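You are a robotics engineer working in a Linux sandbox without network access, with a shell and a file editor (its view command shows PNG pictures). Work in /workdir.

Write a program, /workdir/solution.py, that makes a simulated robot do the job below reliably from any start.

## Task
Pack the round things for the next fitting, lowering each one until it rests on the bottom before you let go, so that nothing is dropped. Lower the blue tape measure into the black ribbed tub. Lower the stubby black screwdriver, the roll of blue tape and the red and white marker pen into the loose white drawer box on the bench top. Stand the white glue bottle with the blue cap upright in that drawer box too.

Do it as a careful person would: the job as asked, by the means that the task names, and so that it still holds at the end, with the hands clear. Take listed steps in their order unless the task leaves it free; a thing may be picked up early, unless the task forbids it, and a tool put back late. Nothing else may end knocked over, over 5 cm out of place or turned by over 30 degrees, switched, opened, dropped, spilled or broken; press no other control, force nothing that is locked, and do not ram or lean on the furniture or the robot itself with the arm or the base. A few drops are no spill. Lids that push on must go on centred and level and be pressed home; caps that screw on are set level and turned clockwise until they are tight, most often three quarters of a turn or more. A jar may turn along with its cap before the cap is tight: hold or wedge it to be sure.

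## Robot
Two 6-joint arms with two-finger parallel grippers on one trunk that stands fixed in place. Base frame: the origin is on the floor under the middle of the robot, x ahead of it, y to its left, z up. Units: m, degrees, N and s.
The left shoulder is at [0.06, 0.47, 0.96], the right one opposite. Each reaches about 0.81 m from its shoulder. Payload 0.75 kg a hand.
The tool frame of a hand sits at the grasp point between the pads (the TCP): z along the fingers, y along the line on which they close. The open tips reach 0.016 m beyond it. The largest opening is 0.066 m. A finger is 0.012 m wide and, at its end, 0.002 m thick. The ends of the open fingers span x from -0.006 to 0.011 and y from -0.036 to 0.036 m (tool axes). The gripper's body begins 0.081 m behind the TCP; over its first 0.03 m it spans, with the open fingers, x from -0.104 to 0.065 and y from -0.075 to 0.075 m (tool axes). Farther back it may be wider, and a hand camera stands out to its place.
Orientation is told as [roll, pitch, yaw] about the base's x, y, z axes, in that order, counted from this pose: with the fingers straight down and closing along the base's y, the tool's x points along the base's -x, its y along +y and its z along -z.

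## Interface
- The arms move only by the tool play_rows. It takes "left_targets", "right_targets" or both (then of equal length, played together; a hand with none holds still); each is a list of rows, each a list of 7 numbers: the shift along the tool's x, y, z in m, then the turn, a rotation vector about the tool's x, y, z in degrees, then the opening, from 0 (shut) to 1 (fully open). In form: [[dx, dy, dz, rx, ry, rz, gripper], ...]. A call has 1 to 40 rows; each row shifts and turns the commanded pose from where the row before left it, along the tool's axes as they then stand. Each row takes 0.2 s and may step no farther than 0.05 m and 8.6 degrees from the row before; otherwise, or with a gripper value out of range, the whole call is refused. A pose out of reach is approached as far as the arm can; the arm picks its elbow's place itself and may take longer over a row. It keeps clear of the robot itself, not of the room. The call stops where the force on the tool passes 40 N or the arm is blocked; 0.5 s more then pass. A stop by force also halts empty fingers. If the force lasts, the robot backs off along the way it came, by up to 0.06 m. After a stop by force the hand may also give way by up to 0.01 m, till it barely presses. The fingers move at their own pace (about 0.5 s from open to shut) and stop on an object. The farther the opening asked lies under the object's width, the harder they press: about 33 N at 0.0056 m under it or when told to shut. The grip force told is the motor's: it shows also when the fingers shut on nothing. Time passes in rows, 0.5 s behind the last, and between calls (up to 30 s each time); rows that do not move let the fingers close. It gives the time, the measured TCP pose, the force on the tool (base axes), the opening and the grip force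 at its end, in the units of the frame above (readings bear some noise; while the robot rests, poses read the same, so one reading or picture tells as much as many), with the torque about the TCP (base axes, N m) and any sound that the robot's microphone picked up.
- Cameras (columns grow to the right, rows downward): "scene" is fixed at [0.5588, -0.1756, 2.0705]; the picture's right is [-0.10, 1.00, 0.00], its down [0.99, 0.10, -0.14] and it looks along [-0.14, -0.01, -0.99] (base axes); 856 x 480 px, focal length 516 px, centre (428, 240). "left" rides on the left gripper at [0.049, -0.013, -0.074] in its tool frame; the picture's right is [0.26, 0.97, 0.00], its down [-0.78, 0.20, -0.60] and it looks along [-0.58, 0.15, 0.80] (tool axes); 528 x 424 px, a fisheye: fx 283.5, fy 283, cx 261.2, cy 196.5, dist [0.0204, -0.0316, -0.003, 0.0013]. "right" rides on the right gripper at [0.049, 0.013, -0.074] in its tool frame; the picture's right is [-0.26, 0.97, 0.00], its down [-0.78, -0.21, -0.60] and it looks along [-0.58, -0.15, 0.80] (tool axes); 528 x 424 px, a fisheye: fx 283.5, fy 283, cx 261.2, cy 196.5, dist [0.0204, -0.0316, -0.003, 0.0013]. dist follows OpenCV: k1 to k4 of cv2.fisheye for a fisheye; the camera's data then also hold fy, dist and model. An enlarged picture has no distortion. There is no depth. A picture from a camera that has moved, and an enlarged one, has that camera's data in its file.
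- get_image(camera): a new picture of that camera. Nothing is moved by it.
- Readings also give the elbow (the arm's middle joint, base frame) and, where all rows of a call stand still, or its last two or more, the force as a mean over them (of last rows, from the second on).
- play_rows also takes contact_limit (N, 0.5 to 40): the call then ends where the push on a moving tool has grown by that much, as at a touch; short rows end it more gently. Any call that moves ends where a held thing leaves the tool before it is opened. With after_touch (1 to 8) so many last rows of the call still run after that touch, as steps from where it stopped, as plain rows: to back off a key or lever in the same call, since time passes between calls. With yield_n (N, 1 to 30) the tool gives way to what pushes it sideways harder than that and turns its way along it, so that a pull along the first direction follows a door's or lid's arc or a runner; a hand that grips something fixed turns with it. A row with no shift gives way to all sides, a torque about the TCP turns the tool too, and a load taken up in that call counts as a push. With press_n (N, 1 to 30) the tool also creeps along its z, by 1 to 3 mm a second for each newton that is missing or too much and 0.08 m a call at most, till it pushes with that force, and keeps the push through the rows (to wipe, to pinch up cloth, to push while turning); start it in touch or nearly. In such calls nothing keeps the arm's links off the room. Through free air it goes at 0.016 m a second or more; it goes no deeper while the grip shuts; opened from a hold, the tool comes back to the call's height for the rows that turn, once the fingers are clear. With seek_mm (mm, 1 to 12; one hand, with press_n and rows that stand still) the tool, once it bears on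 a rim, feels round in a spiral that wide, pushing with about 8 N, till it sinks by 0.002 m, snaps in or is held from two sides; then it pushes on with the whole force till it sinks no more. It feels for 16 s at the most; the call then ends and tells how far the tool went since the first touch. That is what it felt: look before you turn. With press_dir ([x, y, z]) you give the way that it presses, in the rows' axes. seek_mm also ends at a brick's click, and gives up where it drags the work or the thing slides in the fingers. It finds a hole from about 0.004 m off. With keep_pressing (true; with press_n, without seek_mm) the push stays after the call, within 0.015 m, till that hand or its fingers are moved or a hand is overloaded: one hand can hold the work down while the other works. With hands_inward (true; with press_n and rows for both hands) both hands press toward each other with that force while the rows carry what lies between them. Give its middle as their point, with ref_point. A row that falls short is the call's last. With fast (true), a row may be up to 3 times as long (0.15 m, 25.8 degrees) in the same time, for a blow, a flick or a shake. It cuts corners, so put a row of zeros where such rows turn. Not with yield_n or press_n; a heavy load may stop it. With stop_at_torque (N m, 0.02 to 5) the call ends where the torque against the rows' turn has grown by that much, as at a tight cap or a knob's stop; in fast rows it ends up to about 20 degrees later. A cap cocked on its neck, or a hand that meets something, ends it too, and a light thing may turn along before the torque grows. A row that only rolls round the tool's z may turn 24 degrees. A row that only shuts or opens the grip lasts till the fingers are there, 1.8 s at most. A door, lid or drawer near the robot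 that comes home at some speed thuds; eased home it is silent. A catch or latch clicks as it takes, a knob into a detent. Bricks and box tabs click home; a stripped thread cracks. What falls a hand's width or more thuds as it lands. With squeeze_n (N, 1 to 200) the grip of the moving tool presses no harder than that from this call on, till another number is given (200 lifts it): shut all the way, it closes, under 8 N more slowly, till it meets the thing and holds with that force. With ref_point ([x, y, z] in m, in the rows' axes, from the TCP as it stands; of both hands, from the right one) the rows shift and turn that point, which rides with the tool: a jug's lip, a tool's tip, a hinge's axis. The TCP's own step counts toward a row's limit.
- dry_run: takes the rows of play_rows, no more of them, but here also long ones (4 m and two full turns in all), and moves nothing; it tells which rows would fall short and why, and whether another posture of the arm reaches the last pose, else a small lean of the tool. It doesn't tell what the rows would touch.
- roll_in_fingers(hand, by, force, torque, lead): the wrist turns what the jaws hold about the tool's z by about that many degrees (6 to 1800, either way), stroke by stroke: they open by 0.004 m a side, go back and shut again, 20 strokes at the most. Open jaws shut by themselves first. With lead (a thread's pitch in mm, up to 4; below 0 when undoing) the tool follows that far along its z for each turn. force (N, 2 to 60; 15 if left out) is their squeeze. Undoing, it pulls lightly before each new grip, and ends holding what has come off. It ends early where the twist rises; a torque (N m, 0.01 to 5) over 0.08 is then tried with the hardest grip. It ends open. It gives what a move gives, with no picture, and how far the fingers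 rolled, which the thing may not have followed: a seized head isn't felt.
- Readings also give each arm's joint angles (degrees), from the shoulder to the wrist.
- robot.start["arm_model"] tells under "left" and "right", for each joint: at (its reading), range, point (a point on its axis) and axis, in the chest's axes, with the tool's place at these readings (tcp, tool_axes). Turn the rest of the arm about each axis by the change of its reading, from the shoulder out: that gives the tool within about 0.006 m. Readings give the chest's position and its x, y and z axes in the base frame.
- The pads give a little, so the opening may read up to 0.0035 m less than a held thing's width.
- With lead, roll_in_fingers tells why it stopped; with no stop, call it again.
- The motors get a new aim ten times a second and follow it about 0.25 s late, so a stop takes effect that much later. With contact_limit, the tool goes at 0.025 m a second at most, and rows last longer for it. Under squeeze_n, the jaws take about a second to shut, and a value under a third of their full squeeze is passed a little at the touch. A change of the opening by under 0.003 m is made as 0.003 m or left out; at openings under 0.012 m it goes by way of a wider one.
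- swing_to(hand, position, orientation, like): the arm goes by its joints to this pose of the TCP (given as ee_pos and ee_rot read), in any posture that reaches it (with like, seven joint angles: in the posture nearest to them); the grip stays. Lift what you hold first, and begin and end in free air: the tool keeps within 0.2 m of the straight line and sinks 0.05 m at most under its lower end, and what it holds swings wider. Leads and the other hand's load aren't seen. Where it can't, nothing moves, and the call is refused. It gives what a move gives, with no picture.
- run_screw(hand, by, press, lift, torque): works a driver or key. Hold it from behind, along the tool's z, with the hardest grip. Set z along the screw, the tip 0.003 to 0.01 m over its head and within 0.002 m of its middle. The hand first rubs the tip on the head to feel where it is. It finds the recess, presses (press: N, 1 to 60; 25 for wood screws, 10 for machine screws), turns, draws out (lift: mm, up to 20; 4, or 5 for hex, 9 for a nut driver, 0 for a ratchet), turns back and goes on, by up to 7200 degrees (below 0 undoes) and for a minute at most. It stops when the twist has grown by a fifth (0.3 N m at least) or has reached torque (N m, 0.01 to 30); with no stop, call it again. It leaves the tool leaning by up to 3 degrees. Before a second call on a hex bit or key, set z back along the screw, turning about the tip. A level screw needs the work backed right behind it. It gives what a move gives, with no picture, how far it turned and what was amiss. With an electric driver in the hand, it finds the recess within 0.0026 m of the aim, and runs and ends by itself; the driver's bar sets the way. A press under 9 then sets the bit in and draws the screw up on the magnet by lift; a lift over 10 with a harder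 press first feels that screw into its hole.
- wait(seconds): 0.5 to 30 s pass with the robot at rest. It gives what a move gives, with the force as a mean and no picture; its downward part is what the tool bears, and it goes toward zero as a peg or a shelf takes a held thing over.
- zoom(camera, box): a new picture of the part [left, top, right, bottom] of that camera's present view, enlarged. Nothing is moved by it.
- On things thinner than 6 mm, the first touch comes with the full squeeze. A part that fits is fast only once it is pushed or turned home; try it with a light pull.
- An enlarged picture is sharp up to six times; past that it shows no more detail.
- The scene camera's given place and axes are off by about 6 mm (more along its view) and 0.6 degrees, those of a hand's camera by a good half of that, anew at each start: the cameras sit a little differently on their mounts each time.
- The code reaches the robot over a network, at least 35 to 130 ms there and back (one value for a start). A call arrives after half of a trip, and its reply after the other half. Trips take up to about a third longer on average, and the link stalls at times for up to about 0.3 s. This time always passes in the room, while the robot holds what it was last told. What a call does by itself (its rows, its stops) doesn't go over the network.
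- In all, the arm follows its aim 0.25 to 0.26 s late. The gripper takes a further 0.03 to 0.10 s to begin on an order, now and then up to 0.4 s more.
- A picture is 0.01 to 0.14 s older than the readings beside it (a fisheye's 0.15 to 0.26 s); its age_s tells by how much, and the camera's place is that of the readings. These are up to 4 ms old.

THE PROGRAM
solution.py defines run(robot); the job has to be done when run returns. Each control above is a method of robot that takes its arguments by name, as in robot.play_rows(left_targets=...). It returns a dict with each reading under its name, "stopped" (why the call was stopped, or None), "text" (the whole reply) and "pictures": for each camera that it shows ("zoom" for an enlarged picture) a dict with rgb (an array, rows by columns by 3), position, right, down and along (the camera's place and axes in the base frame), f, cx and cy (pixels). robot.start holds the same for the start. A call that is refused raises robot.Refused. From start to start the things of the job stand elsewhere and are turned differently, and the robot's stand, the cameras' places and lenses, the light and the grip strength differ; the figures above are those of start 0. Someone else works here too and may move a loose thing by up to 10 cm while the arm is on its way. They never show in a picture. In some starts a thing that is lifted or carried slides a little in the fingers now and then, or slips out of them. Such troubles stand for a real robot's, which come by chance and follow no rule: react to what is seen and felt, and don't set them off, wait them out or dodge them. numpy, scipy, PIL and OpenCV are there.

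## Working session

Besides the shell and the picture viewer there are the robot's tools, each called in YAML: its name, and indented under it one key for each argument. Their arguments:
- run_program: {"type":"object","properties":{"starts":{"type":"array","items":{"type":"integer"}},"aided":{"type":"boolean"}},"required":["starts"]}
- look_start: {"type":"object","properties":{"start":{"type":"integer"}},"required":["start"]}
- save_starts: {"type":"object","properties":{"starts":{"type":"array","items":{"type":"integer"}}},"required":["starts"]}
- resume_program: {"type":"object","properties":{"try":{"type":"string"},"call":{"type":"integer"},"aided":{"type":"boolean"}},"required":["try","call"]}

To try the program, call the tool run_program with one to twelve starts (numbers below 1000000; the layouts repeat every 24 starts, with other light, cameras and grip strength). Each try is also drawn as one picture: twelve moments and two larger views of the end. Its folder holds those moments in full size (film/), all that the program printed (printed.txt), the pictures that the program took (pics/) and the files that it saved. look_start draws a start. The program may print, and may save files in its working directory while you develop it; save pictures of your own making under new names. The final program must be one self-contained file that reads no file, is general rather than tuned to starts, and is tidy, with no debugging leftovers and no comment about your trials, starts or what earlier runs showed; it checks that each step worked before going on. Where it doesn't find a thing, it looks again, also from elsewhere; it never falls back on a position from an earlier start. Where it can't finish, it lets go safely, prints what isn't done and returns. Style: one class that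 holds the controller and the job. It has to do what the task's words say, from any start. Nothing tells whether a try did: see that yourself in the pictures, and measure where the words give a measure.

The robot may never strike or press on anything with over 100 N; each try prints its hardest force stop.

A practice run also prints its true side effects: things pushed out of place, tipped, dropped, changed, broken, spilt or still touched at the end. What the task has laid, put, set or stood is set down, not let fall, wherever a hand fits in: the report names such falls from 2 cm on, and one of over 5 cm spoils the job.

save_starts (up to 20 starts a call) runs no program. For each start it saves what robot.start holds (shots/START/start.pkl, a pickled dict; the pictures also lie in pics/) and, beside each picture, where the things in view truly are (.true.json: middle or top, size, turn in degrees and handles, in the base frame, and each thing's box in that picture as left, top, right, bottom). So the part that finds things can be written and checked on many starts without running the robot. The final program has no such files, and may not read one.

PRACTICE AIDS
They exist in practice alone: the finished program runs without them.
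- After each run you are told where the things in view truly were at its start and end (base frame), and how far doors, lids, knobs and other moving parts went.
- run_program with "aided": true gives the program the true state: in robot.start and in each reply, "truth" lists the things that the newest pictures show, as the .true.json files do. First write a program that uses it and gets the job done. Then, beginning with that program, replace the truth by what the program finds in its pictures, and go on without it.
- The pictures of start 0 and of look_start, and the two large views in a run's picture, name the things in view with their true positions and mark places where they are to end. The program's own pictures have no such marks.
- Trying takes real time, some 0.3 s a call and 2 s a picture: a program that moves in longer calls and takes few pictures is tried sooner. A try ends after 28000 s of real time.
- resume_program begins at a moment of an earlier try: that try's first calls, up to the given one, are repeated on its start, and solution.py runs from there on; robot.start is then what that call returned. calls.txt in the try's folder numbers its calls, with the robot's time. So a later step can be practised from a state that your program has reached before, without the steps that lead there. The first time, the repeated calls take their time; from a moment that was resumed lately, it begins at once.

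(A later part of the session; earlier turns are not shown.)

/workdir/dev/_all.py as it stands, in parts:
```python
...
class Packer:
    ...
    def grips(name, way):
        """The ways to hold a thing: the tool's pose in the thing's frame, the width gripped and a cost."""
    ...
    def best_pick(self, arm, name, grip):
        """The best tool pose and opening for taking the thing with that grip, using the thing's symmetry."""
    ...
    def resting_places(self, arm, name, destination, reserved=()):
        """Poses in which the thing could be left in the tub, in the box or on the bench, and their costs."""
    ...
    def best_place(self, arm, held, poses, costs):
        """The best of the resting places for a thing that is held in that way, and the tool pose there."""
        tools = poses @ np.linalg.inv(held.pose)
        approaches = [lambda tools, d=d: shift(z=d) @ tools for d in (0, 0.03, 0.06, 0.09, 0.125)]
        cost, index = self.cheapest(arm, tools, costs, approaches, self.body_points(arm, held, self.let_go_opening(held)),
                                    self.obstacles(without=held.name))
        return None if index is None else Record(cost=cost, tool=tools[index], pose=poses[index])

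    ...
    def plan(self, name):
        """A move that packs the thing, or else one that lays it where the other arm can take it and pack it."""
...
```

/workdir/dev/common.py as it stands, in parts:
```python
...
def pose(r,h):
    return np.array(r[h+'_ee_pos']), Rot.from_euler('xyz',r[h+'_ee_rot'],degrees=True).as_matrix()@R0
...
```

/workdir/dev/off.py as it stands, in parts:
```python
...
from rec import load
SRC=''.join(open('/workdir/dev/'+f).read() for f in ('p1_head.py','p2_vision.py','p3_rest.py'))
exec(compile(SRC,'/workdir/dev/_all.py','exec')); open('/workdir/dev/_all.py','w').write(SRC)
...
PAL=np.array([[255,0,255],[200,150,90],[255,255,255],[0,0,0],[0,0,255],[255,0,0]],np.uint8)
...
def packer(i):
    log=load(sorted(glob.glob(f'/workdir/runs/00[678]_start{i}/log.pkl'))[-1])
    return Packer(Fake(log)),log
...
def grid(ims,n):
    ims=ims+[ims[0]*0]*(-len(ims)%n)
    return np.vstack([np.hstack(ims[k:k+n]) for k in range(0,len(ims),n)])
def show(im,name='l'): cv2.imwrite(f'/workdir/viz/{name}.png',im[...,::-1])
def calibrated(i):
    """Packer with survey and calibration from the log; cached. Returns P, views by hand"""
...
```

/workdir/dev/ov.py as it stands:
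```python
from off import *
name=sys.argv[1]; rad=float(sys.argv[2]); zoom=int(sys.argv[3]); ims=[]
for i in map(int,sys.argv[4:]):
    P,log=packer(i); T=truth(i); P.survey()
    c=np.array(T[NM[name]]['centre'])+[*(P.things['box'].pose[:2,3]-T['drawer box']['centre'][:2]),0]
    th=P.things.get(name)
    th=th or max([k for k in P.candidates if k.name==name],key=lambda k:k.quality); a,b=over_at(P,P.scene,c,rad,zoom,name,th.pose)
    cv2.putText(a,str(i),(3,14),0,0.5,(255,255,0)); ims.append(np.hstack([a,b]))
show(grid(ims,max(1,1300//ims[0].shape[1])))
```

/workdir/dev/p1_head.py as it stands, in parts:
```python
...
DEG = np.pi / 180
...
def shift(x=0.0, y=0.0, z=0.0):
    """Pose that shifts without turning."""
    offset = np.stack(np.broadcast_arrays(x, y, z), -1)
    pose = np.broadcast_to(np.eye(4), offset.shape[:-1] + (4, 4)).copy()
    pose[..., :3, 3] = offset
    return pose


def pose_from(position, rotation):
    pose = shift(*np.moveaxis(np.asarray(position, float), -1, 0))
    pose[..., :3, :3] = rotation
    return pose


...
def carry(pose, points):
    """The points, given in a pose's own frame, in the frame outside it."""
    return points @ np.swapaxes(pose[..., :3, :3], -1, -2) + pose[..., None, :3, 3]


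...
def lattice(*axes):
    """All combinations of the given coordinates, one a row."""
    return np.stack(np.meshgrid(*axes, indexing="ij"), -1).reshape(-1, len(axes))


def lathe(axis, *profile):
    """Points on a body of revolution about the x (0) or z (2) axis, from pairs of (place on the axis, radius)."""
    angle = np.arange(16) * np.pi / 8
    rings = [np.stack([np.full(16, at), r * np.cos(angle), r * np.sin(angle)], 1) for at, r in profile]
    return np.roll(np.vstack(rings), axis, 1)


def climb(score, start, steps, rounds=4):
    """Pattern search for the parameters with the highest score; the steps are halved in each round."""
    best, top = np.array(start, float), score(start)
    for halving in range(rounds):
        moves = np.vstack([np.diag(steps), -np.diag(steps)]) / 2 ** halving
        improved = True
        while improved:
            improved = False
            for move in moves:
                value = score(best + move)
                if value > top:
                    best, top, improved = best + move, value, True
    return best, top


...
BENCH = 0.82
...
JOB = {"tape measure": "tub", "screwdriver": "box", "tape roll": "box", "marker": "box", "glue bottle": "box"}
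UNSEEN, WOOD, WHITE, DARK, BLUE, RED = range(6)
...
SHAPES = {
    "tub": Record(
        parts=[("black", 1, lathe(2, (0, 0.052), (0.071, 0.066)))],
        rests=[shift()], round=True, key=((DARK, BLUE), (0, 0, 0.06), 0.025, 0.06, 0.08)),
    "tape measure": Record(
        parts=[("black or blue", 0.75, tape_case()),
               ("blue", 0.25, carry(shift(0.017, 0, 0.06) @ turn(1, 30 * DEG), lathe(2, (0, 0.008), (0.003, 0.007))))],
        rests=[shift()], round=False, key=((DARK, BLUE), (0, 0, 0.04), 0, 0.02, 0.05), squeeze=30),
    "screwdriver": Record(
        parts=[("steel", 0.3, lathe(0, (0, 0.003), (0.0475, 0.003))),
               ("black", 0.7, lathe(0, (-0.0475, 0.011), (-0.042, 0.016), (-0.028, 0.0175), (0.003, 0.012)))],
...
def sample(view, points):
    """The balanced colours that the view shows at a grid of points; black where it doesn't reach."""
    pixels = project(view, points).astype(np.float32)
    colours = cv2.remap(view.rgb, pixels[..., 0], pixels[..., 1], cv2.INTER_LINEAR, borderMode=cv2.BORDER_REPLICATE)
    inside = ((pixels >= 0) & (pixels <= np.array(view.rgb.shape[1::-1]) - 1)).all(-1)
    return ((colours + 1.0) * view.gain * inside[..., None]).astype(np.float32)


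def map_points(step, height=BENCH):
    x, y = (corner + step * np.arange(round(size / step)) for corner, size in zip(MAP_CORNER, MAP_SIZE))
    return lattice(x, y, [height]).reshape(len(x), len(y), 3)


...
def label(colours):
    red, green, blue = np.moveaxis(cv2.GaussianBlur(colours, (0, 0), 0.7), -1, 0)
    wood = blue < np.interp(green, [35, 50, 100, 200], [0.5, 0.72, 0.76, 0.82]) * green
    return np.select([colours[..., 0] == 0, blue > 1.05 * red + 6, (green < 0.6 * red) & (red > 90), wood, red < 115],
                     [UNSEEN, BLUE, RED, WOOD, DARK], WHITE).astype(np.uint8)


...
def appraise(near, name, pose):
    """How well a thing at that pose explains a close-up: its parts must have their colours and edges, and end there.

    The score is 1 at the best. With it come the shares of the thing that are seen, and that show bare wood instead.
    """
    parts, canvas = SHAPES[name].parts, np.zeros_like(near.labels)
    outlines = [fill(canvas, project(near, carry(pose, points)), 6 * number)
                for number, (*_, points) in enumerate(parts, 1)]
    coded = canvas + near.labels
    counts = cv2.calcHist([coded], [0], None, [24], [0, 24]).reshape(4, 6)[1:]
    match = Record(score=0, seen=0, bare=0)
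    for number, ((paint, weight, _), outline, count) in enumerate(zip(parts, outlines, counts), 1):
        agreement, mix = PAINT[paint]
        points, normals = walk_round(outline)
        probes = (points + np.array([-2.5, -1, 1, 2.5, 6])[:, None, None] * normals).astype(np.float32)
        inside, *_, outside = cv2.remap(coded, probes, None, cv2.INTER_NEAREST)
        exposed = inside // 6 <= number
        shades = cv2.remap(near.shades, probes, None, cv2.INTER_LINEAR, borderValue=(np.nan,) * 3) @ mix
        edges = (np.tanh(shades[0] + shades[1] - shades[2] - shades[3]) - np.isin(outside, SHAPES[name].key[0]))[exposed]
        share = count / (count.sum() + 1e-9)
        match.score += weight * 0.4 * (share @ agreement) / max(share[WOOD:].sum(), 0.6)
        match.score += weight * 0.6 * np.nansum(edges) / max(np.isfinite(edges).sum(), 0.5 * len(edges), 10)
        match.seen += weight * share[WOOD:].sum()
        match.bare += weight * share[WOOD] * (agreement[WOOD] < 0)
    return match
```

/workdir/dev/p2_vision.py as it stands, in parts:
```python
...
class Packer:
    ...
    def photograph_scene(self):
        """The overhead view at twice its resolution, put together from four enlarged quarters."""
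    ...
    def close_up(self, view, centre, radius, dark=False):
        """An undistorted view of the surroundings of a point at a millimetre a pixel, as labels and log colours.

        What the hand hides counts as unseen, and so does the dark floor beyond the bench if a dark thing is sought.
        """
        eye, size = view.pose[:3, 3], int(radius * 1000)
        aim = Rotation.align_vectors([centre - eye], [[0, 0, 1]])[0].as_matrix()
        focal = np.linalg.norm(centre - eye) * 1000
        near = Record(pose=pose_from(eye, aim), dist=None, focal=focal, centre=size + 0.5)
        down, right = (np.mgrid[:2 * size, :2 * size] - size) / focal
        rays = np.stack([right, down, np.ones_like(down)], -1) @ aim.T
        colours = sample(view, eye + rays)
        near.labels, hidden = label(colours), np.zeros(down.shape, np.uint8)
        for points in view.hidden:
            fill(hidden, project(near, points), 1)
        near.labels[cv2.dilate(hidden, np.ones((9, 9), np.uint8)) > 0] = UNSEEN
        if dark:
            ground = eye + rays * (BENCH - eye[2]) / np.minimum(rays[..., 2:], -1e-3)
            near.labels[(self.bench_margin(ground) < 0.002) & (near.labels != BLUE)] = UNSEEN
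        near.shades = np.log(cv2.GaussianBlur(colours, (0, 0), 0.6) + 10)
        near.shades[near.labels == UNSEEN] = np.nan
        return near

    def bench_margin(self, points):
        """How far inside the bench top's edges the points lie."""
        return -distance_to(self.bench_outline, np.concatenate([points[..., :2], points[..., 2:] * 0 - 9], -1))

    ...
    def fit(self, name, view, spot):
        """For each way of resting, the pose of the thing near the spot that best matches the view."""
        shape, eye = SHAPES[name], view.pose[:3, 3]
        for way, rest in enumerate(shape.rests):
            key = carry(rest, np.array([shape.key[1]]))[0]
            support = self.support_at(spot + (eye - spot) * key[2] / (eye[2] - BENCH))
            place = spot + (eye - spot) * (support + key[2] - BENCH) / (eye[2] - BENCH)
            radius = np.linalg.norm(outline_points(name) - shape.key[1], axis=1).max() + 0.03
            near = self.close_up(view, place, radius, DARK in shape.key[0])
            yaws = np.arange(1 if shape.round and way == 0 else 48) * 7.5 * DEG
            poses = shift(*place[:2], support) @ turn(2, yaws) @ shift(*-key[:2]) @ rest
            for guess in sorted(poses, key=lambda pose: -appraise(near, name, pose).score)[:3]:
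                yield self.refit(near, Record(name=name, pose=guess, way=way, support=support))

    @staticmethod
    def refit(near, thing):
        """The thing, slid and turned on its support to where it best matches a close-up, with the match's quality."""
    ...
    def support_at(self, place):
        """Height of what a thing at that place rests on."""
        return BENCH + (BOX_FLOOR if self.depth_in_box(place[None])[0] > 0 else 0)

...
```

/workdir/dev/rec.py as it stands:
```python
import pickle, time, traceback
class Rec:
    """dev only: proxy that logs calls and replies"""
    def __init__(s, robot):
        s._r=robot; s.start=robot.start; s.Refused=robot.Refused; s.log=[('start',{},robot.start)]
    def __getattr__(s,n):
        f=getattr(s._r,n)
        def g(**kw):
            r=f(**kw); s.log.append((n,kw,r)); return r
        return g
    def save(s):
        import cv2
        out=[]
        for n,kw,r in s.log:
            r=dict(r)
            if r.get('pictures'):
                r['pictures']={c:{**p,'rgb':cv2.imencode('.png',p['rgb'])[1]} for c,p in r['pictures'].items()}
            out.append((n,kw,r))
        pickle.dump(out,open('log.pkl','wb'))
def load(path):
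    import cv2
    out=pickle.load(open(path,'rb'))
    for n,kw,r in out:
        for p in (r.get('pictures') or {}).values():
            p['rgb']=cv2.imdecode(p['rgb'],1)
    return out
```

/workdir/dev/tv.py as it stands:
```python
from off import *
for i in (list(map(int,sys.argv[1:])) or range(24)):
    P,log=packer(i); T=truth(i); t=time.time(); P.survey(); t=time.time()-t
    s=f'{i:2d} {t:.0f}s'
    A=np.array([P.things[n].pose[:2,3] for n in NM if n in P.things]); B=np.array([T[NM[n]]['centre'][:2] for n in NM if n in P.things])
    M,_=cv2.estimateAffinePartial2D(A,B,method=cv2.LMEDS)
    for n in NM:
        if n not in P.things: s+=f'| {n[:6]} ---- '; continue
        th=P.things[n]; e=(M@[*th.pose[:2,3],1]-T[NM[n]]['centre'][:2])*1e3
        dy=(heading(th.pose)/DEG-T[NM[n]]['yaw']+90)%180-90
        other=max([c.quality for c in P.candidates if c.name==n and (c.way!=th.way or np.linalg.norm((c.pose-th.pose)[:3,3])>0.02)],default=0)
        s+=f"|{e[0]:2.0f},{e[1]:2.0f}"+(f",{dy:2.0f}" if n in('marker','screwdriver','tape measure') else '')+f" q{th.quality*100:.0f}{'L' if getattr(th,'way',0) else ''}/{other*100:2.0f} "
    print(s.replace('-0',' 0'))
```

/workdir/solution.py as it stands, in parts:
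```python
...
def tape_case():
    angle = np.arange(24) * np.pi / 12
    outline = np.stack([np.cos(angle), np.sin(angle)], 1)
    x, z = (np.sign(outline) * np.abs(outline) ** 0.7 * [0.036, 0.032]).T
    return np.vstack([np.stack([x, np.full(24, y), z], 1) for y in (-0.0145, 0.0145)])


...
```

```bash
cd /workdir/dev; python3 - <<'EOF'
s=open('p1_head.py').read()
s=s.replace("key=((DARK, BLUE), (0, 0, 0.04), 0, 0.02, 0.05)","key=((BLUE,), (0.018, 0, 0.062), 0, 0.007, 0.016)")
s=s.replace('''    "tub": Record(
        parts=[("black", 1, lathe(2, (0, 0.052), (0.071, 0.066)))],''','''    "tub": Record(
        parts=[("black", 0.3, lathe(2, (0, 0.052), (0.071, 0.066))), ("black", 0.7, lathe(2, (0.071, 0.066)))],''')
s=s.replace('''edges = (np.tanh(shades[0] + shades[1] - shades[2] - shades[3]) - np.isin(outside, SHAPES[name].key[0]))[exposed]''',
'''spill = (outside == DARK) * (name in ("tape measure", "screwdriver"))
        edges = (np.tanh(shades[0] + shades[1] - shades[2] - shades[3]) - spill)[exposed]''')
s=s.replace("angle = np.arange(16) * np.pi / 8\n    rings = [np.stack([np.full(16, at)","angle = np.arange(24) * np.pi / 12\n    rings = [np.stack([np.full(24, at)")
open('p1_head.py','w').write(s)
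s=open('p2_vision.py').read()
s=s.replace("DARK in shape.key[0])",'name in ("tub", "tape measure", "screwdriver"))')
open('p2_vision.py','w').write(s)
EOF
time python3 tv.py | cut -c1-92;  python3 ov.py tub 0.1 2 1 7 11 10 
```

```text
 0 3s| 0,-1 q85/ 0 | 0,-1 q61/-6 | 0, 0, 0 q69/41 | 1, 1, 0 q75/54 | 1, 0 q94/ 0 |-1, 1, 1 q
 1 3s| 1, 1 q92/ 0 |-1, 0 q67/-5 | 0,-3, 6 q64/41 | 1, 3,-5 q89/50 | 0, 0 q95/ 0 |-1, 0, 0 q
 2 3s| 0,-1 q88/ 0 |-1, 0 q72/29 | 0,-3,-1 q76/40 | 1, 3, 1 q76/53 |-1,-1 q85/ 0 | 1, 1,-1 q
 3 3s| 0, 0 q86/ 0 | 0,-2 q72/-5 |-2,-1, 0 q67/41 | 1, 1,-2 q81/54 |-1, 0 q95/ 0 | 2, 1,-1 q
 4 3s| 0, 2 q76/ 0 |-1,-1 q70/24 |-1, 0, 0 q77/40 | 1, 0, 0 q76/54 | 0, 0 q95/ 0 |-1, 0, 0 q
 5 3s| 0, 0 q85/ 0 |-3,-2 q67/43 | 1, 0, 0 q66/39 | 1, 2,-2 q74/47 | 1,-1 q92/ 0 |-1, 0,-1 q
 6 3s| 0, 0 q83/ 0 | 1,-1 q59/ 0 |-1,-1,-1 q73/42 | 0, 2,-3 q79/54 | 1, 0 q91/ 0 |-1,-1,-1 q
 7 3s| 1,-1 q91/ 0 |-1,-1 q69/-5 | 0, 0, 1 q76/39 | 0, 3,-3 q80/46 | 0, 1 q91/ 0 | 0,-2, 1 q
 8 3s| 0, 0 q87/ 0 |-1, 0 q58/ 8 | 0, 0, 0 q71/38 | 0, 1,-2 q76/50 | 0, 0 q91/ 0 | 0,-1,-2 q
 9 3s| 1, 0 q90/ 0 |-2,-2 q73/44 |-1,-1, 0 q76/45 | 1, 3,-6 q76/53 | 0, 0 q92/ 0 | 1,-1, 0 q
10 3s| 1,-2 q91/ 0 |-2,-2 q76/ 2 |-2,-2, 0 q78/42 | 3, 2,-2 q63/52 | 1, 0 q84/ 0 | 1, 1,-1 q
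11 3s| 0,-1 q93/ 0 | 5, 3 q64/41 | 0,-3, 5 q62/43 | 1, 4,-5 q77/52 | 0, 0 q87/ 0 | 0, 0,-1 q
12 3s| 0, 0 q89/ 0 | 1, 2 q62/ 3 | 1,-2, 4 q71/39 |-1, 0,-1 q75/51 | 0, 0 q94/ 0 |-1, 0, 0 q
13 3s|-1,-1 q90/ 0 | 0, 0 q73/ 7 | 0,-1, 2 q67/39 | 0, 0,-1 q79/50 |-1, 0 q90/ 0 | 1, 1, 0 q
14 3s| 0, 0 q68/ 0 |-1, 0 q76/-13 | 1, 0, 2 q66/41 | 0, 0, 0 q77/53 | 0, 0 q94/ 0 | 2, 0, 0 
15 2s| 0, 1 q95/ 0 | 0, 0 q67/12 |-2,-2,-2 q71/37 | 2,-1, 2 q62/50 | 1, 0 q89/ 0 | 0, 2,-1 q
16 3s|-1,-1 q92/ 0 | 4, 0 q63/-9 |-2,-1, 0 q64/41 | 0, 0, 2 q73/51 |-1, 0 q96/ 0 | 0, 0, 0 q
17 3s| 0, 1 q94/ 0 |-1, 0 q72/ 8 |-2,-1,-4 q72/41 | 3,-1, 3 q77/52 | 1, 0 q95/ 0 |-1, 2,-2 q
18 3s| 0, 1 q70/ 0 |-1, 0 q66/10 | 0, 0, 1 q69/38 | 0, 0, 0 q77/55 | 1, 0 q94/ 0 | 1,-1, 0 q
19 2s| 0, 0 q76/ 0 | 1,-1 q62/28 |-1, 2, 0 q75/45 | 0, 0,-1 q75/54 | 1, 0 q93/ 0 | 0,-2, 0 q
20 3s| 1,-1 q79/ 0 |-1, 0 q68/10 | 0, 1, 0 q76/42 | 1, 1, 1 q76/53 |-1, 0 q94/ 0 | 0,-1,-1 q
21 3s| 0, 1 q84/ 0 |-1,-1 q70/ 5 | 0,-2, 3 q65/37 | 1, 1, 1 q81/51 | 0, 0 q90/ 0 | 1, 1,-1 q
22 3s| 0,-1 q79/ 0 |-2, 0 q73/16 | 2,-2, 5 q64/40 | 2, 4,-4 q72/48 |-1, 1 q94/ 0 |-2,-1, 0 q
23 3s| 0, 0 q79/ 0 | 1, 0 q69/ 8 | 0,-1, 1 q69/41 |-1, 2,-4 q78/49 | 0, 0 q87/ 0 | 0,-2, 0 q
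real	1m5.390s
user	1m8.882s
sys	0m1.300s
```

View /workdir/viz/l.png

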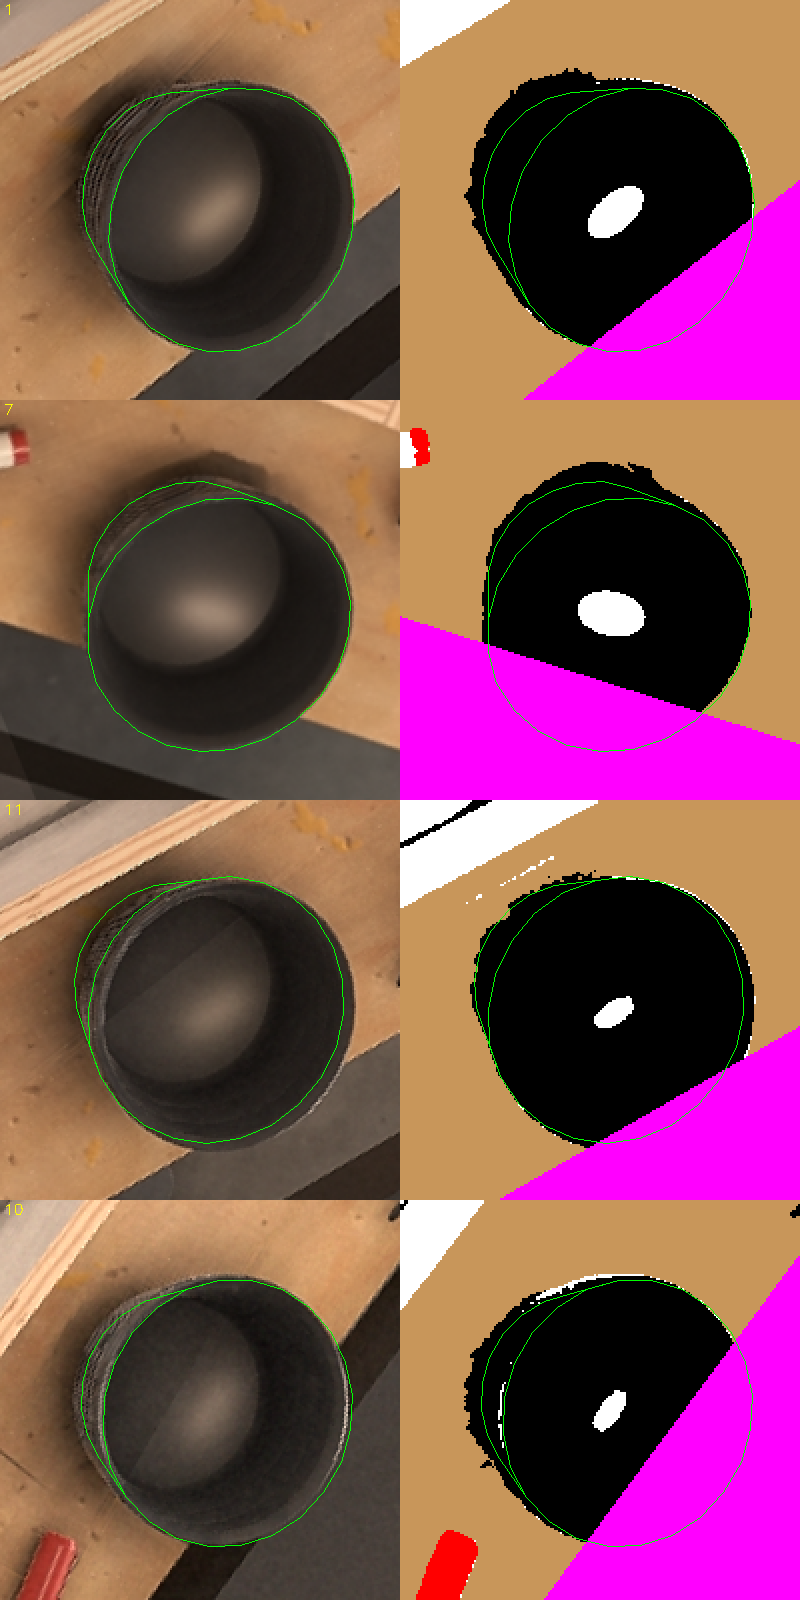

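```bash
cd /workdir/dev; python3 - <<'EOF'
s=open('p1_head.py').read()
s=s.replace('lathe(2, (0, 0.052), (0.071, 0.066))), ("black", 0.7, lathe(2, (0.071, 0.066)))','lathe(2, (0, 0.054), (0.071, 0.067))), ("black", 0.7, lathe(2, (0.071, 0.067)))')
s=s.replace('''        moves = np.vstack([np.diag(steps), -np.diag(steps)]) / 2 ** halving
''','''        moves = np.unique(directions * steps, axis=0) / 2 ** halving
''').replace('''    best, top = np.array(start, float), score(start)
''','''    directions = lattice(*[[-1, 0, 1]] * len(steps))
    directions = directions[np.isin(np.abs(directions).sum(1), (1, 2))]
    best, top = np.array(start, float), score(start)
''')
s=s.replace('''        parts=[("steel", 0.3, lathe(0, (0, 0.003), (0.0475, 0.003))),''','''        parts=[("steel", 0.3, carry(shift(z=-0.005), lathe(0, (0, 0.003), (0.0475, 0.003)))),''')
open('p1_head.py','w').write(s)
s=open('p2_vision.py').read()
s=s.replace('''            for guess in sorted(poses, key=lambda pose: -appraise(near, name, pose).score)[:3]:
                yield self.refit(near, Record(name=name, pose=guess, way=way, support=support))
''','''            scores = np.array([appraise(near, name, pose).score for pose in poses])
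            for index in np.argsort(-scores)[:2]:
                if scores[index] > 0.15:
                    yield self.refit(near, Record(name=name, pose=poses[index], way=way, support=support))
''')
open('p2_vision.py','w').write(s)
EOF
time python3 tv.py | cut -c1-100 | awk 'NR%1==0' | cut -d'|' -f1,3,4,5
```

```text
 0 3s| 1, 0 q61/ 0 | 0, 0, 0 q69/41 | 0, 1, 1 q74/52 
 1 3s| 5, 1 q69/45 |-2,-3, 6 q64/42 | 0, 2,-2 q89/47 
 2 3s|-1, 0 q72/ 0 | 0,-3,-1 q76/39 | 1, 2, 0 q76/53 
 3 3s|-1,-1 q72/ 0 | 0, 0, 0 q67/39 | 3, 1,-1 q81/53 
 4 3s|-2, 0 q69/ 0 | 0, 1,-2 q77/40 | 2, 0,-1 q76/56 
 5 3s| 1, 0 q70/42 | 1, 0, 0 q65/41 | 0, 1,-1 q76/46 
 6 4s| 0,-1 q58/ 0 |-1,-1,-1 q73/42 | 0, 2,-2 q79/52 
 7 3s|-1,-1 q68/ 0 | 0, 0, 1 q76/39 | 0, 2,-1 q81/46 
 8 3s|-2, 0 q71/ 0 | 1, 0, 1 q71/40 | 0, 1,-2 q76/51 
 9 4s|-2,-1 q73/44 |-1, 0, 0 q76/44 | 1, 3,-4 q78/46 
10 3s|-4,-2 q76/ 0 |-2,-2, 0 q78/43 | 5, 4,-1 q61/49 
11 3s|-2,-1 q73/ 0 | 1,-2, 5 q62/44 | 1, 3,-2 q79/44 
12 3s| 1, 1 q63/ 0 | 1,-2, 3 q71/39 |-1, 1, 0 q76/52 
13 3s|-1, 0 q72/ 0 | 0,-1, 3 q67/39 | 0, 1,-2 q80/53 
14 3s|-3, 0 q72/ 0 | 1, 0, 2 q66/41 | 1, 0, 1 q78/52 
15 3s|-2, 0 q68/ 0 |-1,-2,-2 q71/37 | 2, 0, 0 q63/52 
16 3s|-4,-1 q72/ 0 |-1, 1, 0 q64/42 | 2, 0, 0 q73/48 
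17 3s|-2, 0 q74/ 0 |-2, 0,-4 q72/42 | 2,-1, 0 q79/52 
18 3s|-1, 0 q65/ 0 | 0, 0, 1 q69/39 | 0, 0,-1 q78/53 
19 3s| 1,-1 q62/ 0 |-1, 2,-1 q75/46 | 0, 0,-1 q75/51 
20 3s|-1, 0 q64/ 0 | 0, 1, 0 q76/43 | 1, 1, 0 q78/58 
21 3s|-2, 0 q69/ 0 | 1,-2, 4 q65/39 | 1, 1, 0 q82/49 
22 3s| 2, 0 q67/ 0 | 1,-2, 5 q64/41 | 0, 4,-3 q74/49 
23 3s|-2,-1 q68/ 0 | 1,-1, 1 q69/37 | 0, 2,-2 q77/50 
real	1m19.111s
user	1m22.373s
sys	0m1.336s
```

```bash
cd /workdir/dev; python3 - <<'EOF'
s=open('p1_head.py').read()
s=s.replace('''spill = (outside == DARK) * (name in ("tape measure", "screwdriver"))''','''spill = np.isin(outside, (DARK, near.foreign)) * (name in ("tape measure", "screwdriver"))''')
open('p1_head.py','w').write(s)
s=open('p2_vision.py').read()
s=s.replace('''        near = Record(pose=pose_from(eye, aim), dist=None, focal=focal, centre=size + 0.5)
''','''        near = Record(pose=pose_from(eye, aim), dist=None, focal=focal, centre=size + 0.5,
                      foreign=WHITE if self.support_at(centre) == BENCH else DARK)
''')
open('p2_vision.py','w').write(s)
EOF
cat > tp.py <<'EOF'
from off import *
def state(i):
    f=f'/workdir/dev/cache/st{i}.pkl'
    if os.path.exists(f):
        P,_=packer(i); P.arms,P.things,P.clutter,P.bench_outline=pickle.load(open(f,'rb'))
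    else:
        P,_=calibrated(i); pickle.dump((P.arms,P.things,P.clutter,P.bench_outline),open(f,'wb'))
    return P
def lean(t): return np.arccos(-t[2,2])/DEG
if __name__=='__main__':
  for i in (list(map(int,sys.argv[1:])) or range(24)):
    P=state(i); s=f'{i:2d} '
    for name in JOB:
        for k in range(3):
            t=time.time()
            try: p=P.plan(name)
            except RuntimeError as e: s+=f'| {name[:6]} FAIL'; break
            s+=f"| {name[:6] if k==0 else '>'} {p.arm.hand[0]} c{p.cost:.1f} l{lean(p.pick.tool):.0f} {time.time()-t:.0f}s"
            P.things[name]=Record(name=name,pose=p.place.pose,way=0,support=p.place.pose[2,3]-SHAPES[name].rests[0][2,3])
            if p.destination!='bench': break
    print(s,flush=True)
EOF
time python3 tp.py
```

```text
 0 | tape m r c2.1 l0 0s| screwd r c4.0 l42 4s| tape r l c1.5 l24 1s| marker FAIL| glue b l c0.5 l30 1s
 1 | tape m r c1.3 l0 0s| screwd r c2.5 l42 3s| tape r l c2.0 l24 1s| marker FAIL| glue b l c0.5 l30 1s
 2 | tape m r c1.3 l0 0s| screwd r c1.9 l15 3s| tape r l c0.3 l12 1s| marker l c3.7 l30 1s| glue b l c0.1 l42 1s
 3 | tape m r c2.2 l0 0s| screwd r c3.1 l42 4s| tape r l c2.0 l24 1s| marker FAIL| glue b l c0.5 l30 1s
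 4 | tape m r c1.3 l0 0s| screwd r c4.7 l31 3s| tape r l c0.0 l0 1s| marker l c0.2 l15 1s| glue b l c0.3 l30 1s
 5 | tape m FAIL| screwd r c4.6 l43 3s| tape r l c1.7 l24 1s| marker FAIL| glue b l c0.5 l30 1s
 6 | tape m r c1.4 l0 0s| screwd FAIL| tape r l c0.1 l0 1s| marker l c0.7 l30 1s| glue b l c0.1 l42 1s
 7 | tape m r c1.8 l0 0s| screwd r c1.5 l15 2s| tape r l c0.3 l12 1s| marker l c4.5 l30 1s| glue b l c0.2 l42 1s
 8 | tape m r c1.3 l0 0s| screwd r c1.4 l15 2s| tape r l c0.3 l12 1s| marker l c3.9 l10 2s| glue b l c0.2 l42 1s
 9 | tape m r c1.3 l0 0s| screwd r c2.6 l15 3s| > l c5.0 l10 3s| tape r l c3.4 l24 2s| marker FAIL| glue b l c0.9 l42 1s
10 | tape m FAIL| screwd r c3.6 l18 4s| tape r l c0.0 l0 1s| marker l c0.5 l15 1s| glue b l c0.1 l30 1s
11 | tape m r c1.3 l0 0s| screwd r c1.5 l15 3s| tape r l c0.4 l12 1s| marker l c3.7 l42 2s| glue b l c0.2 l42 1s
12 | tape m r c1.3 l0 0s| screwd FAIL| tape r l c1.1 l12 2s| marker l c4.4 l43 2s| glue b l c0.5 l42 1s
13 | tape m r c1.3 l0 0s| screwd r c3.2 l42 4s| tape r l c1.2 l12 2s| marker FAIL| glue b l c0.2 l42 1s
14 | tape m r c4.0 l0 1s| screwd r c3.1 l15 4s| > l c1.7 l31 2s| tape r l c0.0 l0 1s| marker l c1.5 l0 2s| > r c4.5 l43 3s| glue b l c0.5 l42 1s
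15 | tape m FAIL| screwd r c1.4 l30 3s| tape r l c0.3 l12 1s| marker l c3.4 l30 2s| glue b l c0.2 l42 1s
16 | tape m r c3.3 l0 1s| screwd r c2.0 l31 4s| tape r l c1.6 l24 2s| marker l c3.3 l15 2s| glue b l c1.0 l42 1s
17 | tape m r c2.3 l0 0s| screwd r c1.8 l30 3s| tape r l c1.5 l24 2s| marker FAIL| glue b l c0.5 l30 1s
18 | tape m r c3.6 l0 0s| screwd FAIL| tape r l c1.1 l12 2s| marker l c7.5 l43 1s| glue b l c0.6 l42 1s
19 | tape m r c1.3 l0 0s| screwd r c2.7 l43 3s| tape r l c3.2 l24 3s| marker FAIL| glue b l c1.1 l42 1s
20 | tape m r c1.3 l0 0s| screwd r c4.9 l36 4s| > l c0.9 l15 3s| tape r l c0.2 l0 1s| marker r c3.7 l42 3s| glue b l c0.1 l42 1s
21 | tape m r c1.3 l0 0s| screwd r c3.2 l15 5s| > l c2.7 l15 2s| tape r l c0.2 l0 1s| marker l c8.3 l46 1s| glue b l c0.7 l42 1s
22 | tape m r c1.8 l0 0s| screwd r c2.9 l42 2s| tape r l c0.0 l0 1s| marker l c1.9 l18 1s| glue b l c0.2 l30 1s
23 | tape m r c1.7 l0 0s| screwd r c1.4 l15 3s| tape r l c0.3 l12 1s| marker l c3.5 l43 2s| glue b l c0.2 l42 1s
real	5m24.743s
user	5m37.439s
sys	0m2.176s
```

```bash
cd /workdir/dev; cat grip.py | head -30; ls ../viz ../runs/003_start0/pics ../pics | head -60; python3 -c "
import pickle;s=pickle.load(open('/workdir/shots/0/start.pkl','rb'));print(s['arm_model']['left'])"
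```

```text
from common import *
log=pickle.load(open('/workdir/runs/004_start0/log.pkl','rb'))
outs=[]
for e in log:
    if e[0]!='grip': continue
    rr,z=e[1],e[2]['pictures']['zoom']
    p,R=pose(rr,'right'); print(p,rr['right_ee_rot'],rr['right_joint angles'],rr['stopped'])
    # rectify in tool plane facing camera
    v=z['position']-p; ax=0 if abs(R[:,1]@v)>abs(R[:,0]@v) else 1
    a=np.arange(-0.13,0.13,0.0005); b=np.arange(-0.26,0.04,0.0005)
    A,B=np.meshgrid(a,b); P=p+A[...,None]*R[:,ax]+B[...,None]*R[:,2]
    uv=project(z,P).astype(np.float32)
    im=cv2.remap(z['rgb'],uv[...,0],uv[...,1],cv2.INTER_LINEAR)
    im=(255*(im/255.)**0.55).astype(np.uint8)
    for t in np.arange(-0.12,0.13,0.04):
        u=int((t+0.13)/0.0005); cv2.line(im,(u,0),(u,600),(255,255,0),1); cv2.putText(im,'xy'[ax]+f'{t:.2f}',(u-20,10),0,0.4,(255,0,0),1)
    for t in np.arange(-0.24,0.04,0.04):
        u=int((t+0.26)/0.0005); cv2.line(im,(0,u),(520,u),(255,255,0),1); cv2.putText(im,f'{t:.2f}',(0,u),0,0.4,(255,0,0),1)
    print('view in tool',R.T@v)
    outs.append(im)
cv2.imwrite('/workdir/viz/g.png',np.vstack([np.hstack(outs[:2]),np.hstack(outs[2:])])[...,::-1])
../pics:

../runs/003_start0/pics:
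000_left.json
000_left.png
000_right.json
000_right.png
000_scene.json
000_scene.png
004_scene.json
004_scene.png
005_zoom.json
005_zoom.png
006_zoom.json
006_zoom.png
007_zoom.json
007_zoom.png
008_zoom.json
008_zoom.png
009_zoom.json
009_zoom.png
010_zoom.json
010_zoom.png
013_left.json
013_left.png
016_left.json
016_left.png
018_left.json
018_left.png
020_left.json
020_left.png
023_left.json
023_left.png
025_left.json
025_left.png
026_zoom.json
026_zoom.png
028_left.json
028_left.png
031_left.json
031_left.png
033_left.json
033_left.png
035_left.json
035_left.png
038_left.json
038_left.png
040_left.json
040_left.png
042_left.json
042_left.png
045_left.json
045_left.png
047_right.json
047_right.png
050_right.json
050_right.png
052_right.json
052_right.png
055_right.json
{'at': [60.58, 20.61, 0.0, 50.64, 0.01, 109.34, 60.52], 'range': [[-175.0, 175.0], [-104.0, 70.0], [0.0, 0.0], [2.0, 178.0], [-175.0, 175.0], [-105.0, 126.0], [-175.0, 175.0]], 'point': [[0.06, 0.47, -0.048], [0.06, 0.47, 0.0], [0.06, 0.47, 0.0], [0.1393, 0.3295, 0.2598], [0.2323, 0.1645, 0.3241], [0.2788, 0.082, 0.3562], [0.2783, 0.083, 0.2515]], 'axis': [[0.0, 0.0, -1.0], [0.871, 0.4912, 0.0], [0.0, 0.0, 0.0], [0.871, 0.4912, 0.0], [-0.4652, 0.8248, -0.3214], [0.8711, 0.4912, -0.0002], [0.0053, -0.009, 0.9999]], 'slides': [False, False, False, False, False, False, False], 'tcp': [0.2778, 0.0838, 0.1565], 'tool_axes': [[-1.0, 0.0002, 0.0045], [0.0002, 1.0, 0.009], [-0.0045, 0.009, -1.0]]}
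```

View /workdir/viz/g.png

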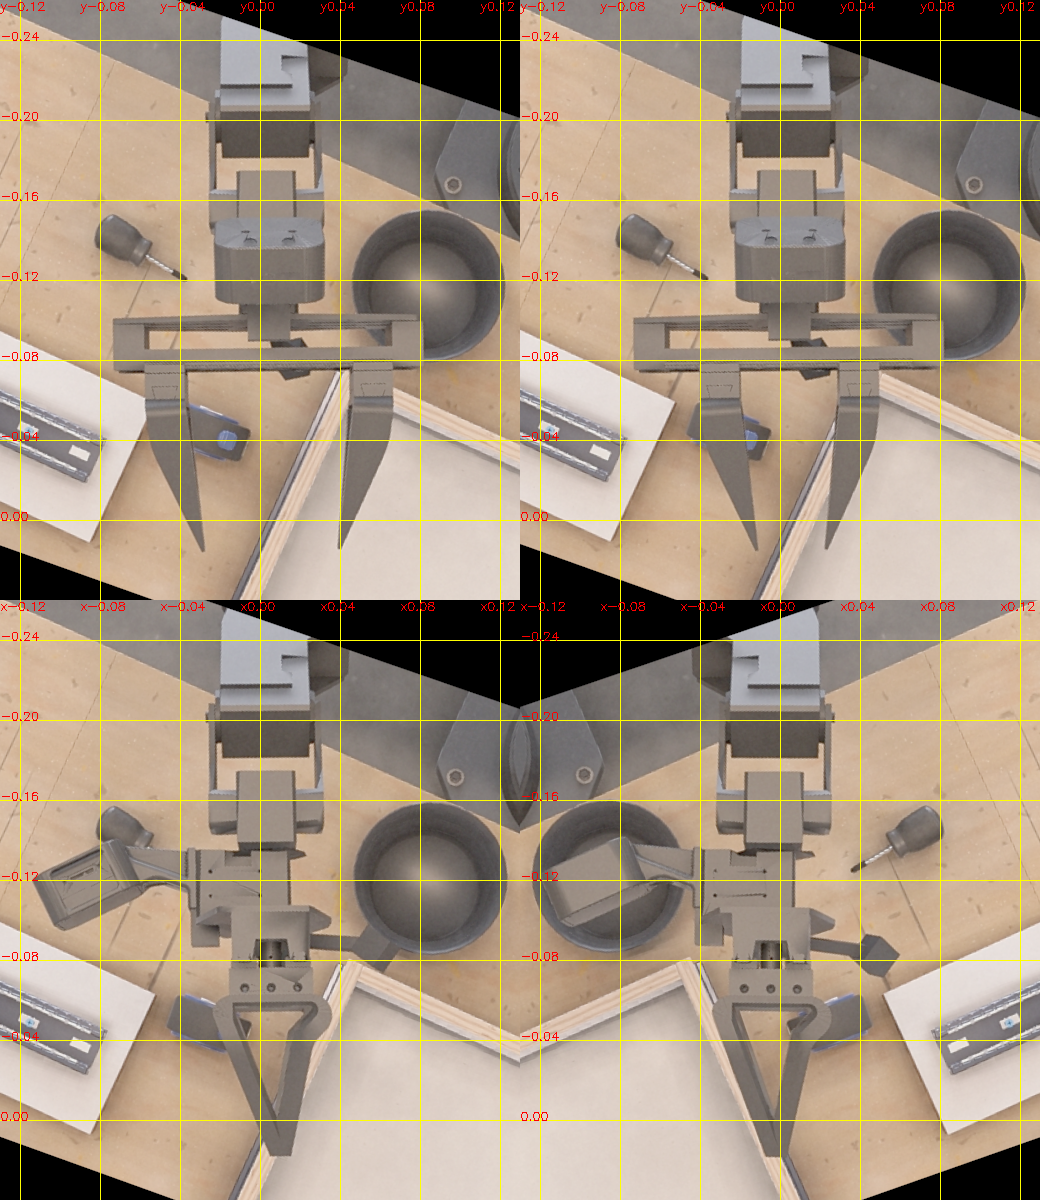

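```bash
cd /workdir/dev; cat > tp2.py <<'EOF'
from off import *
from tp import state,lean
def dbg(i,target,hand,dest=None):
    P=state(i)
    for name in JOB:
        if name==target: break
        for k in range(3):
            try: p=P.plan(name)
            except RuntimeError: break
            P.things[name]=Record(name=name,pose=p.place.pose,way=0,support=p.place.pose[2,3]-SHAPES[name].rests[0][2,3])
            if p.destination!='bench': break
    arm=P.arms[hand]; poses,costs=P.resting_places(arm,name,dest or JOB[name])
    print(i,name,hand,len(poses),{n[:6]:np.round(t.pose[:2,3],2).tolist() for n,t in P.things.items()})
    s=''
    for g in P.grips(name,0):
        pk=P.best_pick(arm,name,g); held=Record(name=name,pose=np.linalg.inv(g.tool),width=g.width); pl=P.best_place(arm,held,poses,costs)
        t=SHAPES[name].rests[0]@g.tool
        s+=f"[{'+' if t[1,1]>0 else '-'}{np.arcsin(t[0,2]*t[1,1])/DEG:.0f} {pk.cost if pk else np.inf:.1f} {pl.cost if pl else np.inf:.1f}]"
    print(s)
for a in [(0,'marker','left'),(1,'marker','left'),(3,'marker','left'),(13,'marker','left'),(17,'marker','left'),(19,'marker','left'),(5,'tape measure','right'),(10,'tape measure','right'),(15,'tape measure','right'),(6,'screwdriver','right','bench'),(12,'screwdriver','right','bench'),(18,'screwdriver','right','bench')]: dbg(*a)
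EOF
python3 tp2.py
```

```text
0 marker left 2424 {'box': [0.65, 0.06], 'tape r': [0.6, 0.14], 'marker': [0.35, 0.03], 'glue b': [0.52, 0.39], 'screwd': [0.64, -0.09], 'tape m': [0.39, -0.16], 'tub': [0.39, -0.16]}
[+0 0.4 inf][+15 0.0 inf][+-15 inf inf][+30 0.0 inf][+-30 inf inf][+42 0.2 inf][-0 0.8 inf][-15 2.5 inf][--15 0.4 inf][-30 inf inf][--30 0.1 inf][-42 inf inf]
1 marker left 1969 {'box': [0.64, 0.03], 'tape r': [0.6, 0.12], 'screwd': [0.63, -0.07], 'marker': [0.35, 0.06], 'glue b': [0.4, 0.48], 'tub': [0.33, -0.14], 'tape m': [0.33, -0.14]}
[+0 0.0 inf][+15 0.0 inf][+-15 1.7 inf][+30 0.1 inf][+-30 inf inf][+42 0.2 inf][-0 0.0 inf][-15 0.0 inf][--15 0.0 inf][-30 1.2 inf][--30 0.0 inf][-42 5.2 inf]
3 marker left 1958 {'box': [0.65, 0.05], 'tape r': [0.6, 0.14], 'marker': [0.41, 0.08], 'screwd': [0.65, -0.06], 'tub': [0.38, -0.12], 'glue b': [0.52, 0.42], 'tape m': [0.38, -0.12]}
[+0 1.6 inf][+15 3.5 inf][+-15 3.3 inf][+30 4.4 inf][+-30 inf inf][+42 inf inf][-0 2.0 inf][-15 3.7 inf][--15 3.7 inf][-30 inf inf][--30 4.4 inf][-42 inf inf]
13 marker left 2286 {'box': [0.63, 0.04], 'marker': [0.33, 0.08], 'tape r': [0.57, 0.13], 'screwd': [0.59, -0.11], 'tub': [0.32, -0.15], 'glue b': [0.4, 0.5], 'tape m': [0.32, -0.15]}
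[+0 0.0 inf][+15 0.0 inf][+-15 0.0 inf][+30 0.1 inf][+-30 2.8 inf][+42 0.4 inf][-0 0.6 inf][-15 0.7 inf][--15 0.4 inf][-30 2.0 inf][--30 0.1 inf][-42 inf inf]
17 marker left 2191 {'box': [0.63, 0.01], 'tape r': [0.59, 0.1], 'marker': [0.33, -0.01], 'screwd': [0.61, -0.1], 'tub': [0.3, -0.16], 'glue b': [0.44, 0.48], 'tape m': [0.3, -0.16]}
[+0 0.4 inf][+15 0.0 inf][+-15 inf inf][+30 0.0 inf][+-30 inf inf][+42 0.5 inf][-0 1.1 inf][-15 inf inf][--15 0.6 inf][-30 inf inf][--30 0.2 inf][-42 inf inf]
19 marker left 1484 {'box': [0.65, 0.03], 'tape r': [0.59, 0.13], 'marker': [0.24, 0.13], 'screwd': [0.59, -0.08], 'tape m': [0.37, -0.09], 'glue b': [0.4, 0.48], 'tub': [0.37, -0.09]}
[+0 inf inf][+15 inf inf][+-15 4.3 inf][+30 inf inf][+-30 4.5 inf][+42 inf inf][-0 3.2 inf][-15 1.3 inf][--15 4.7 inf][-30 4.3 inf][--30 inf inf][-42 inf inf]
5 tape measure right 24 {'box': [0.66, 0.05], 'tape r': [0.38, 0.21], 'marker': [0.36, 0.04], 'screwd': [0.44, -0.37], 'glue b': [0.46, 0.43], 'tub': [0.37, -0.15], 'tape m': [0.58, -0.27]}
[+0 inf 1.3][+15 2.5 inf][+-15 inf inf][+30 inf inf][+-30 inf inf][+42 inf inf][-0 inf 1.3][-15 inf inf][--15 3.5 inf][-30 inf inf][--30 inf inf][-42 inf inf]
10 tape measure right 24 {'box': [0.56, 0.12], 'marker': [0.25, 0.13], 'tape r': [0.26, 0.27], 'tape m': [0.42, -0.19], 'tub': [0.27, -0.03], 'glue b': [0.28, 0.46], 'screwd': [0.23, -0.21]}
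[+0 inf 1.3][+15 inf inf][+-15 2.5 inf][+30 inf inf][+-30 1.6 inf][+42 inf inf][-0 inf 1.3][-15 1.7 inf][--15 inf inf][-30 1.3 inf][--30 inf inf][-42 inf inf]
15 tape measure right 24 {'box': [0.61, 0.04], 'tape r': [0.32, 0.2], 'marker': [0.3, 0.01], 'tape m': [0.55, -0.28], 'tub': [0.31, -0.17], 'glue b': [0.42, 0.39], 'screwd': [0.32, -0.33]}
[+0 inf 1.3][+15 1.7 inf][+-15 inf inf][+30 1.4 inf][+-30 inf inf][+42 inf inf][-0 inf 1.3][-15 inf inf][--15 1.5 inf][-30 inf inf][--30 1.2 inf][-42 inf inf]
6 screwdriver right 7900 {'box': [0.63, 0.17], 'tape r': [0.34, 0.36], 'marker': [0.31, 0.15], 'screwd': [0.46, -0.27], 'tape m': [0.33, -0.01], 'glue b': [0.47, 0.53], 'tub': [0.33, -0.01]}
[+0 0.9 0.0][+15 1.6 0.0][+-15 0.7 0.0][+30 3.6 0.0][+-30 0.9 0.0][+42 inf 0.3][-0 0.0 0.0][-15 0.0 0.0][--15 0.3 0.0][-30 0.7 0.0][--30 2.5 0.0][-42 1.2 0.2]
12 screwdriver right 7392 {'box': [0.67, 0.11], 'tape r': [0.35, 0.36], 'marker': [0.34, 0.11], 'screwd': [0.37, -0.29], 'glue b': [0.33, 0.53], 'tape m': [0.33, -0.06], 'tub': [0.33, -0.06]}
[+0 0.6 0.0][+15 0.8 0.0][+-15 0.3 0.0][+30 0.9 0.0][+-30 0.4 0.0][+42 0.9 0.2][-0 0.0 0.0][-15 0.0 0.0][--15 0.0 0.0][-30 0.4 0.0][--30 0.0 0.0][-42 0.9 0.2]
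18 screwdriver right 5564 {'box': [0.65, 0.1], 'tape r': [0.38, 0.24], 'marker': [0.36, 0.14], 'screwd': [0.34, -0.33], 'tape m': [0.37, -0.08], 'glue b': [0.42, 0.41], 'tub': [0.37, -0.08]}
[+0 0.3 0.0][+15 0.6 0.0][+-15 0.1 0.0][+30 0.8 0.0][+-30 0.0 0.0][+42 0.9 0.2][-0 0.0 0.0][-15 0.0 0.0][--15 0.0 0.0][-30 0.1 0.0][--30 1.4 0.0][-42 0.6 0.2]
```

```bash
cd /workdir/dev; cat > cl.py <<'EOF'
from off import *
from tp import state
ims=[]
for i in map(int,sys.argv[1:]):
    P=state(i); v=P.photograph_scene(); c=sample(v,map_points(0.002))
    L=PAL[label(c)]; im=np.clip(c,0,255).astype(np.uint8); im[(P.clutter.map<=0)]=(0,255,0); L[abs(P.bench_margin(map_points(0.002)))<0.0015]=(0,255,0)
    ims+= [cv2.resize(np.hstack([im[30:330,60:],L[30:330,60:]]),None,fx=.9,fy=.9,interpolation=cv2.INTER_AREA)]
show(grid(ims,1))
EOF
python3 cl.py 19 14 18 3 6
```

```text
(no output)
```

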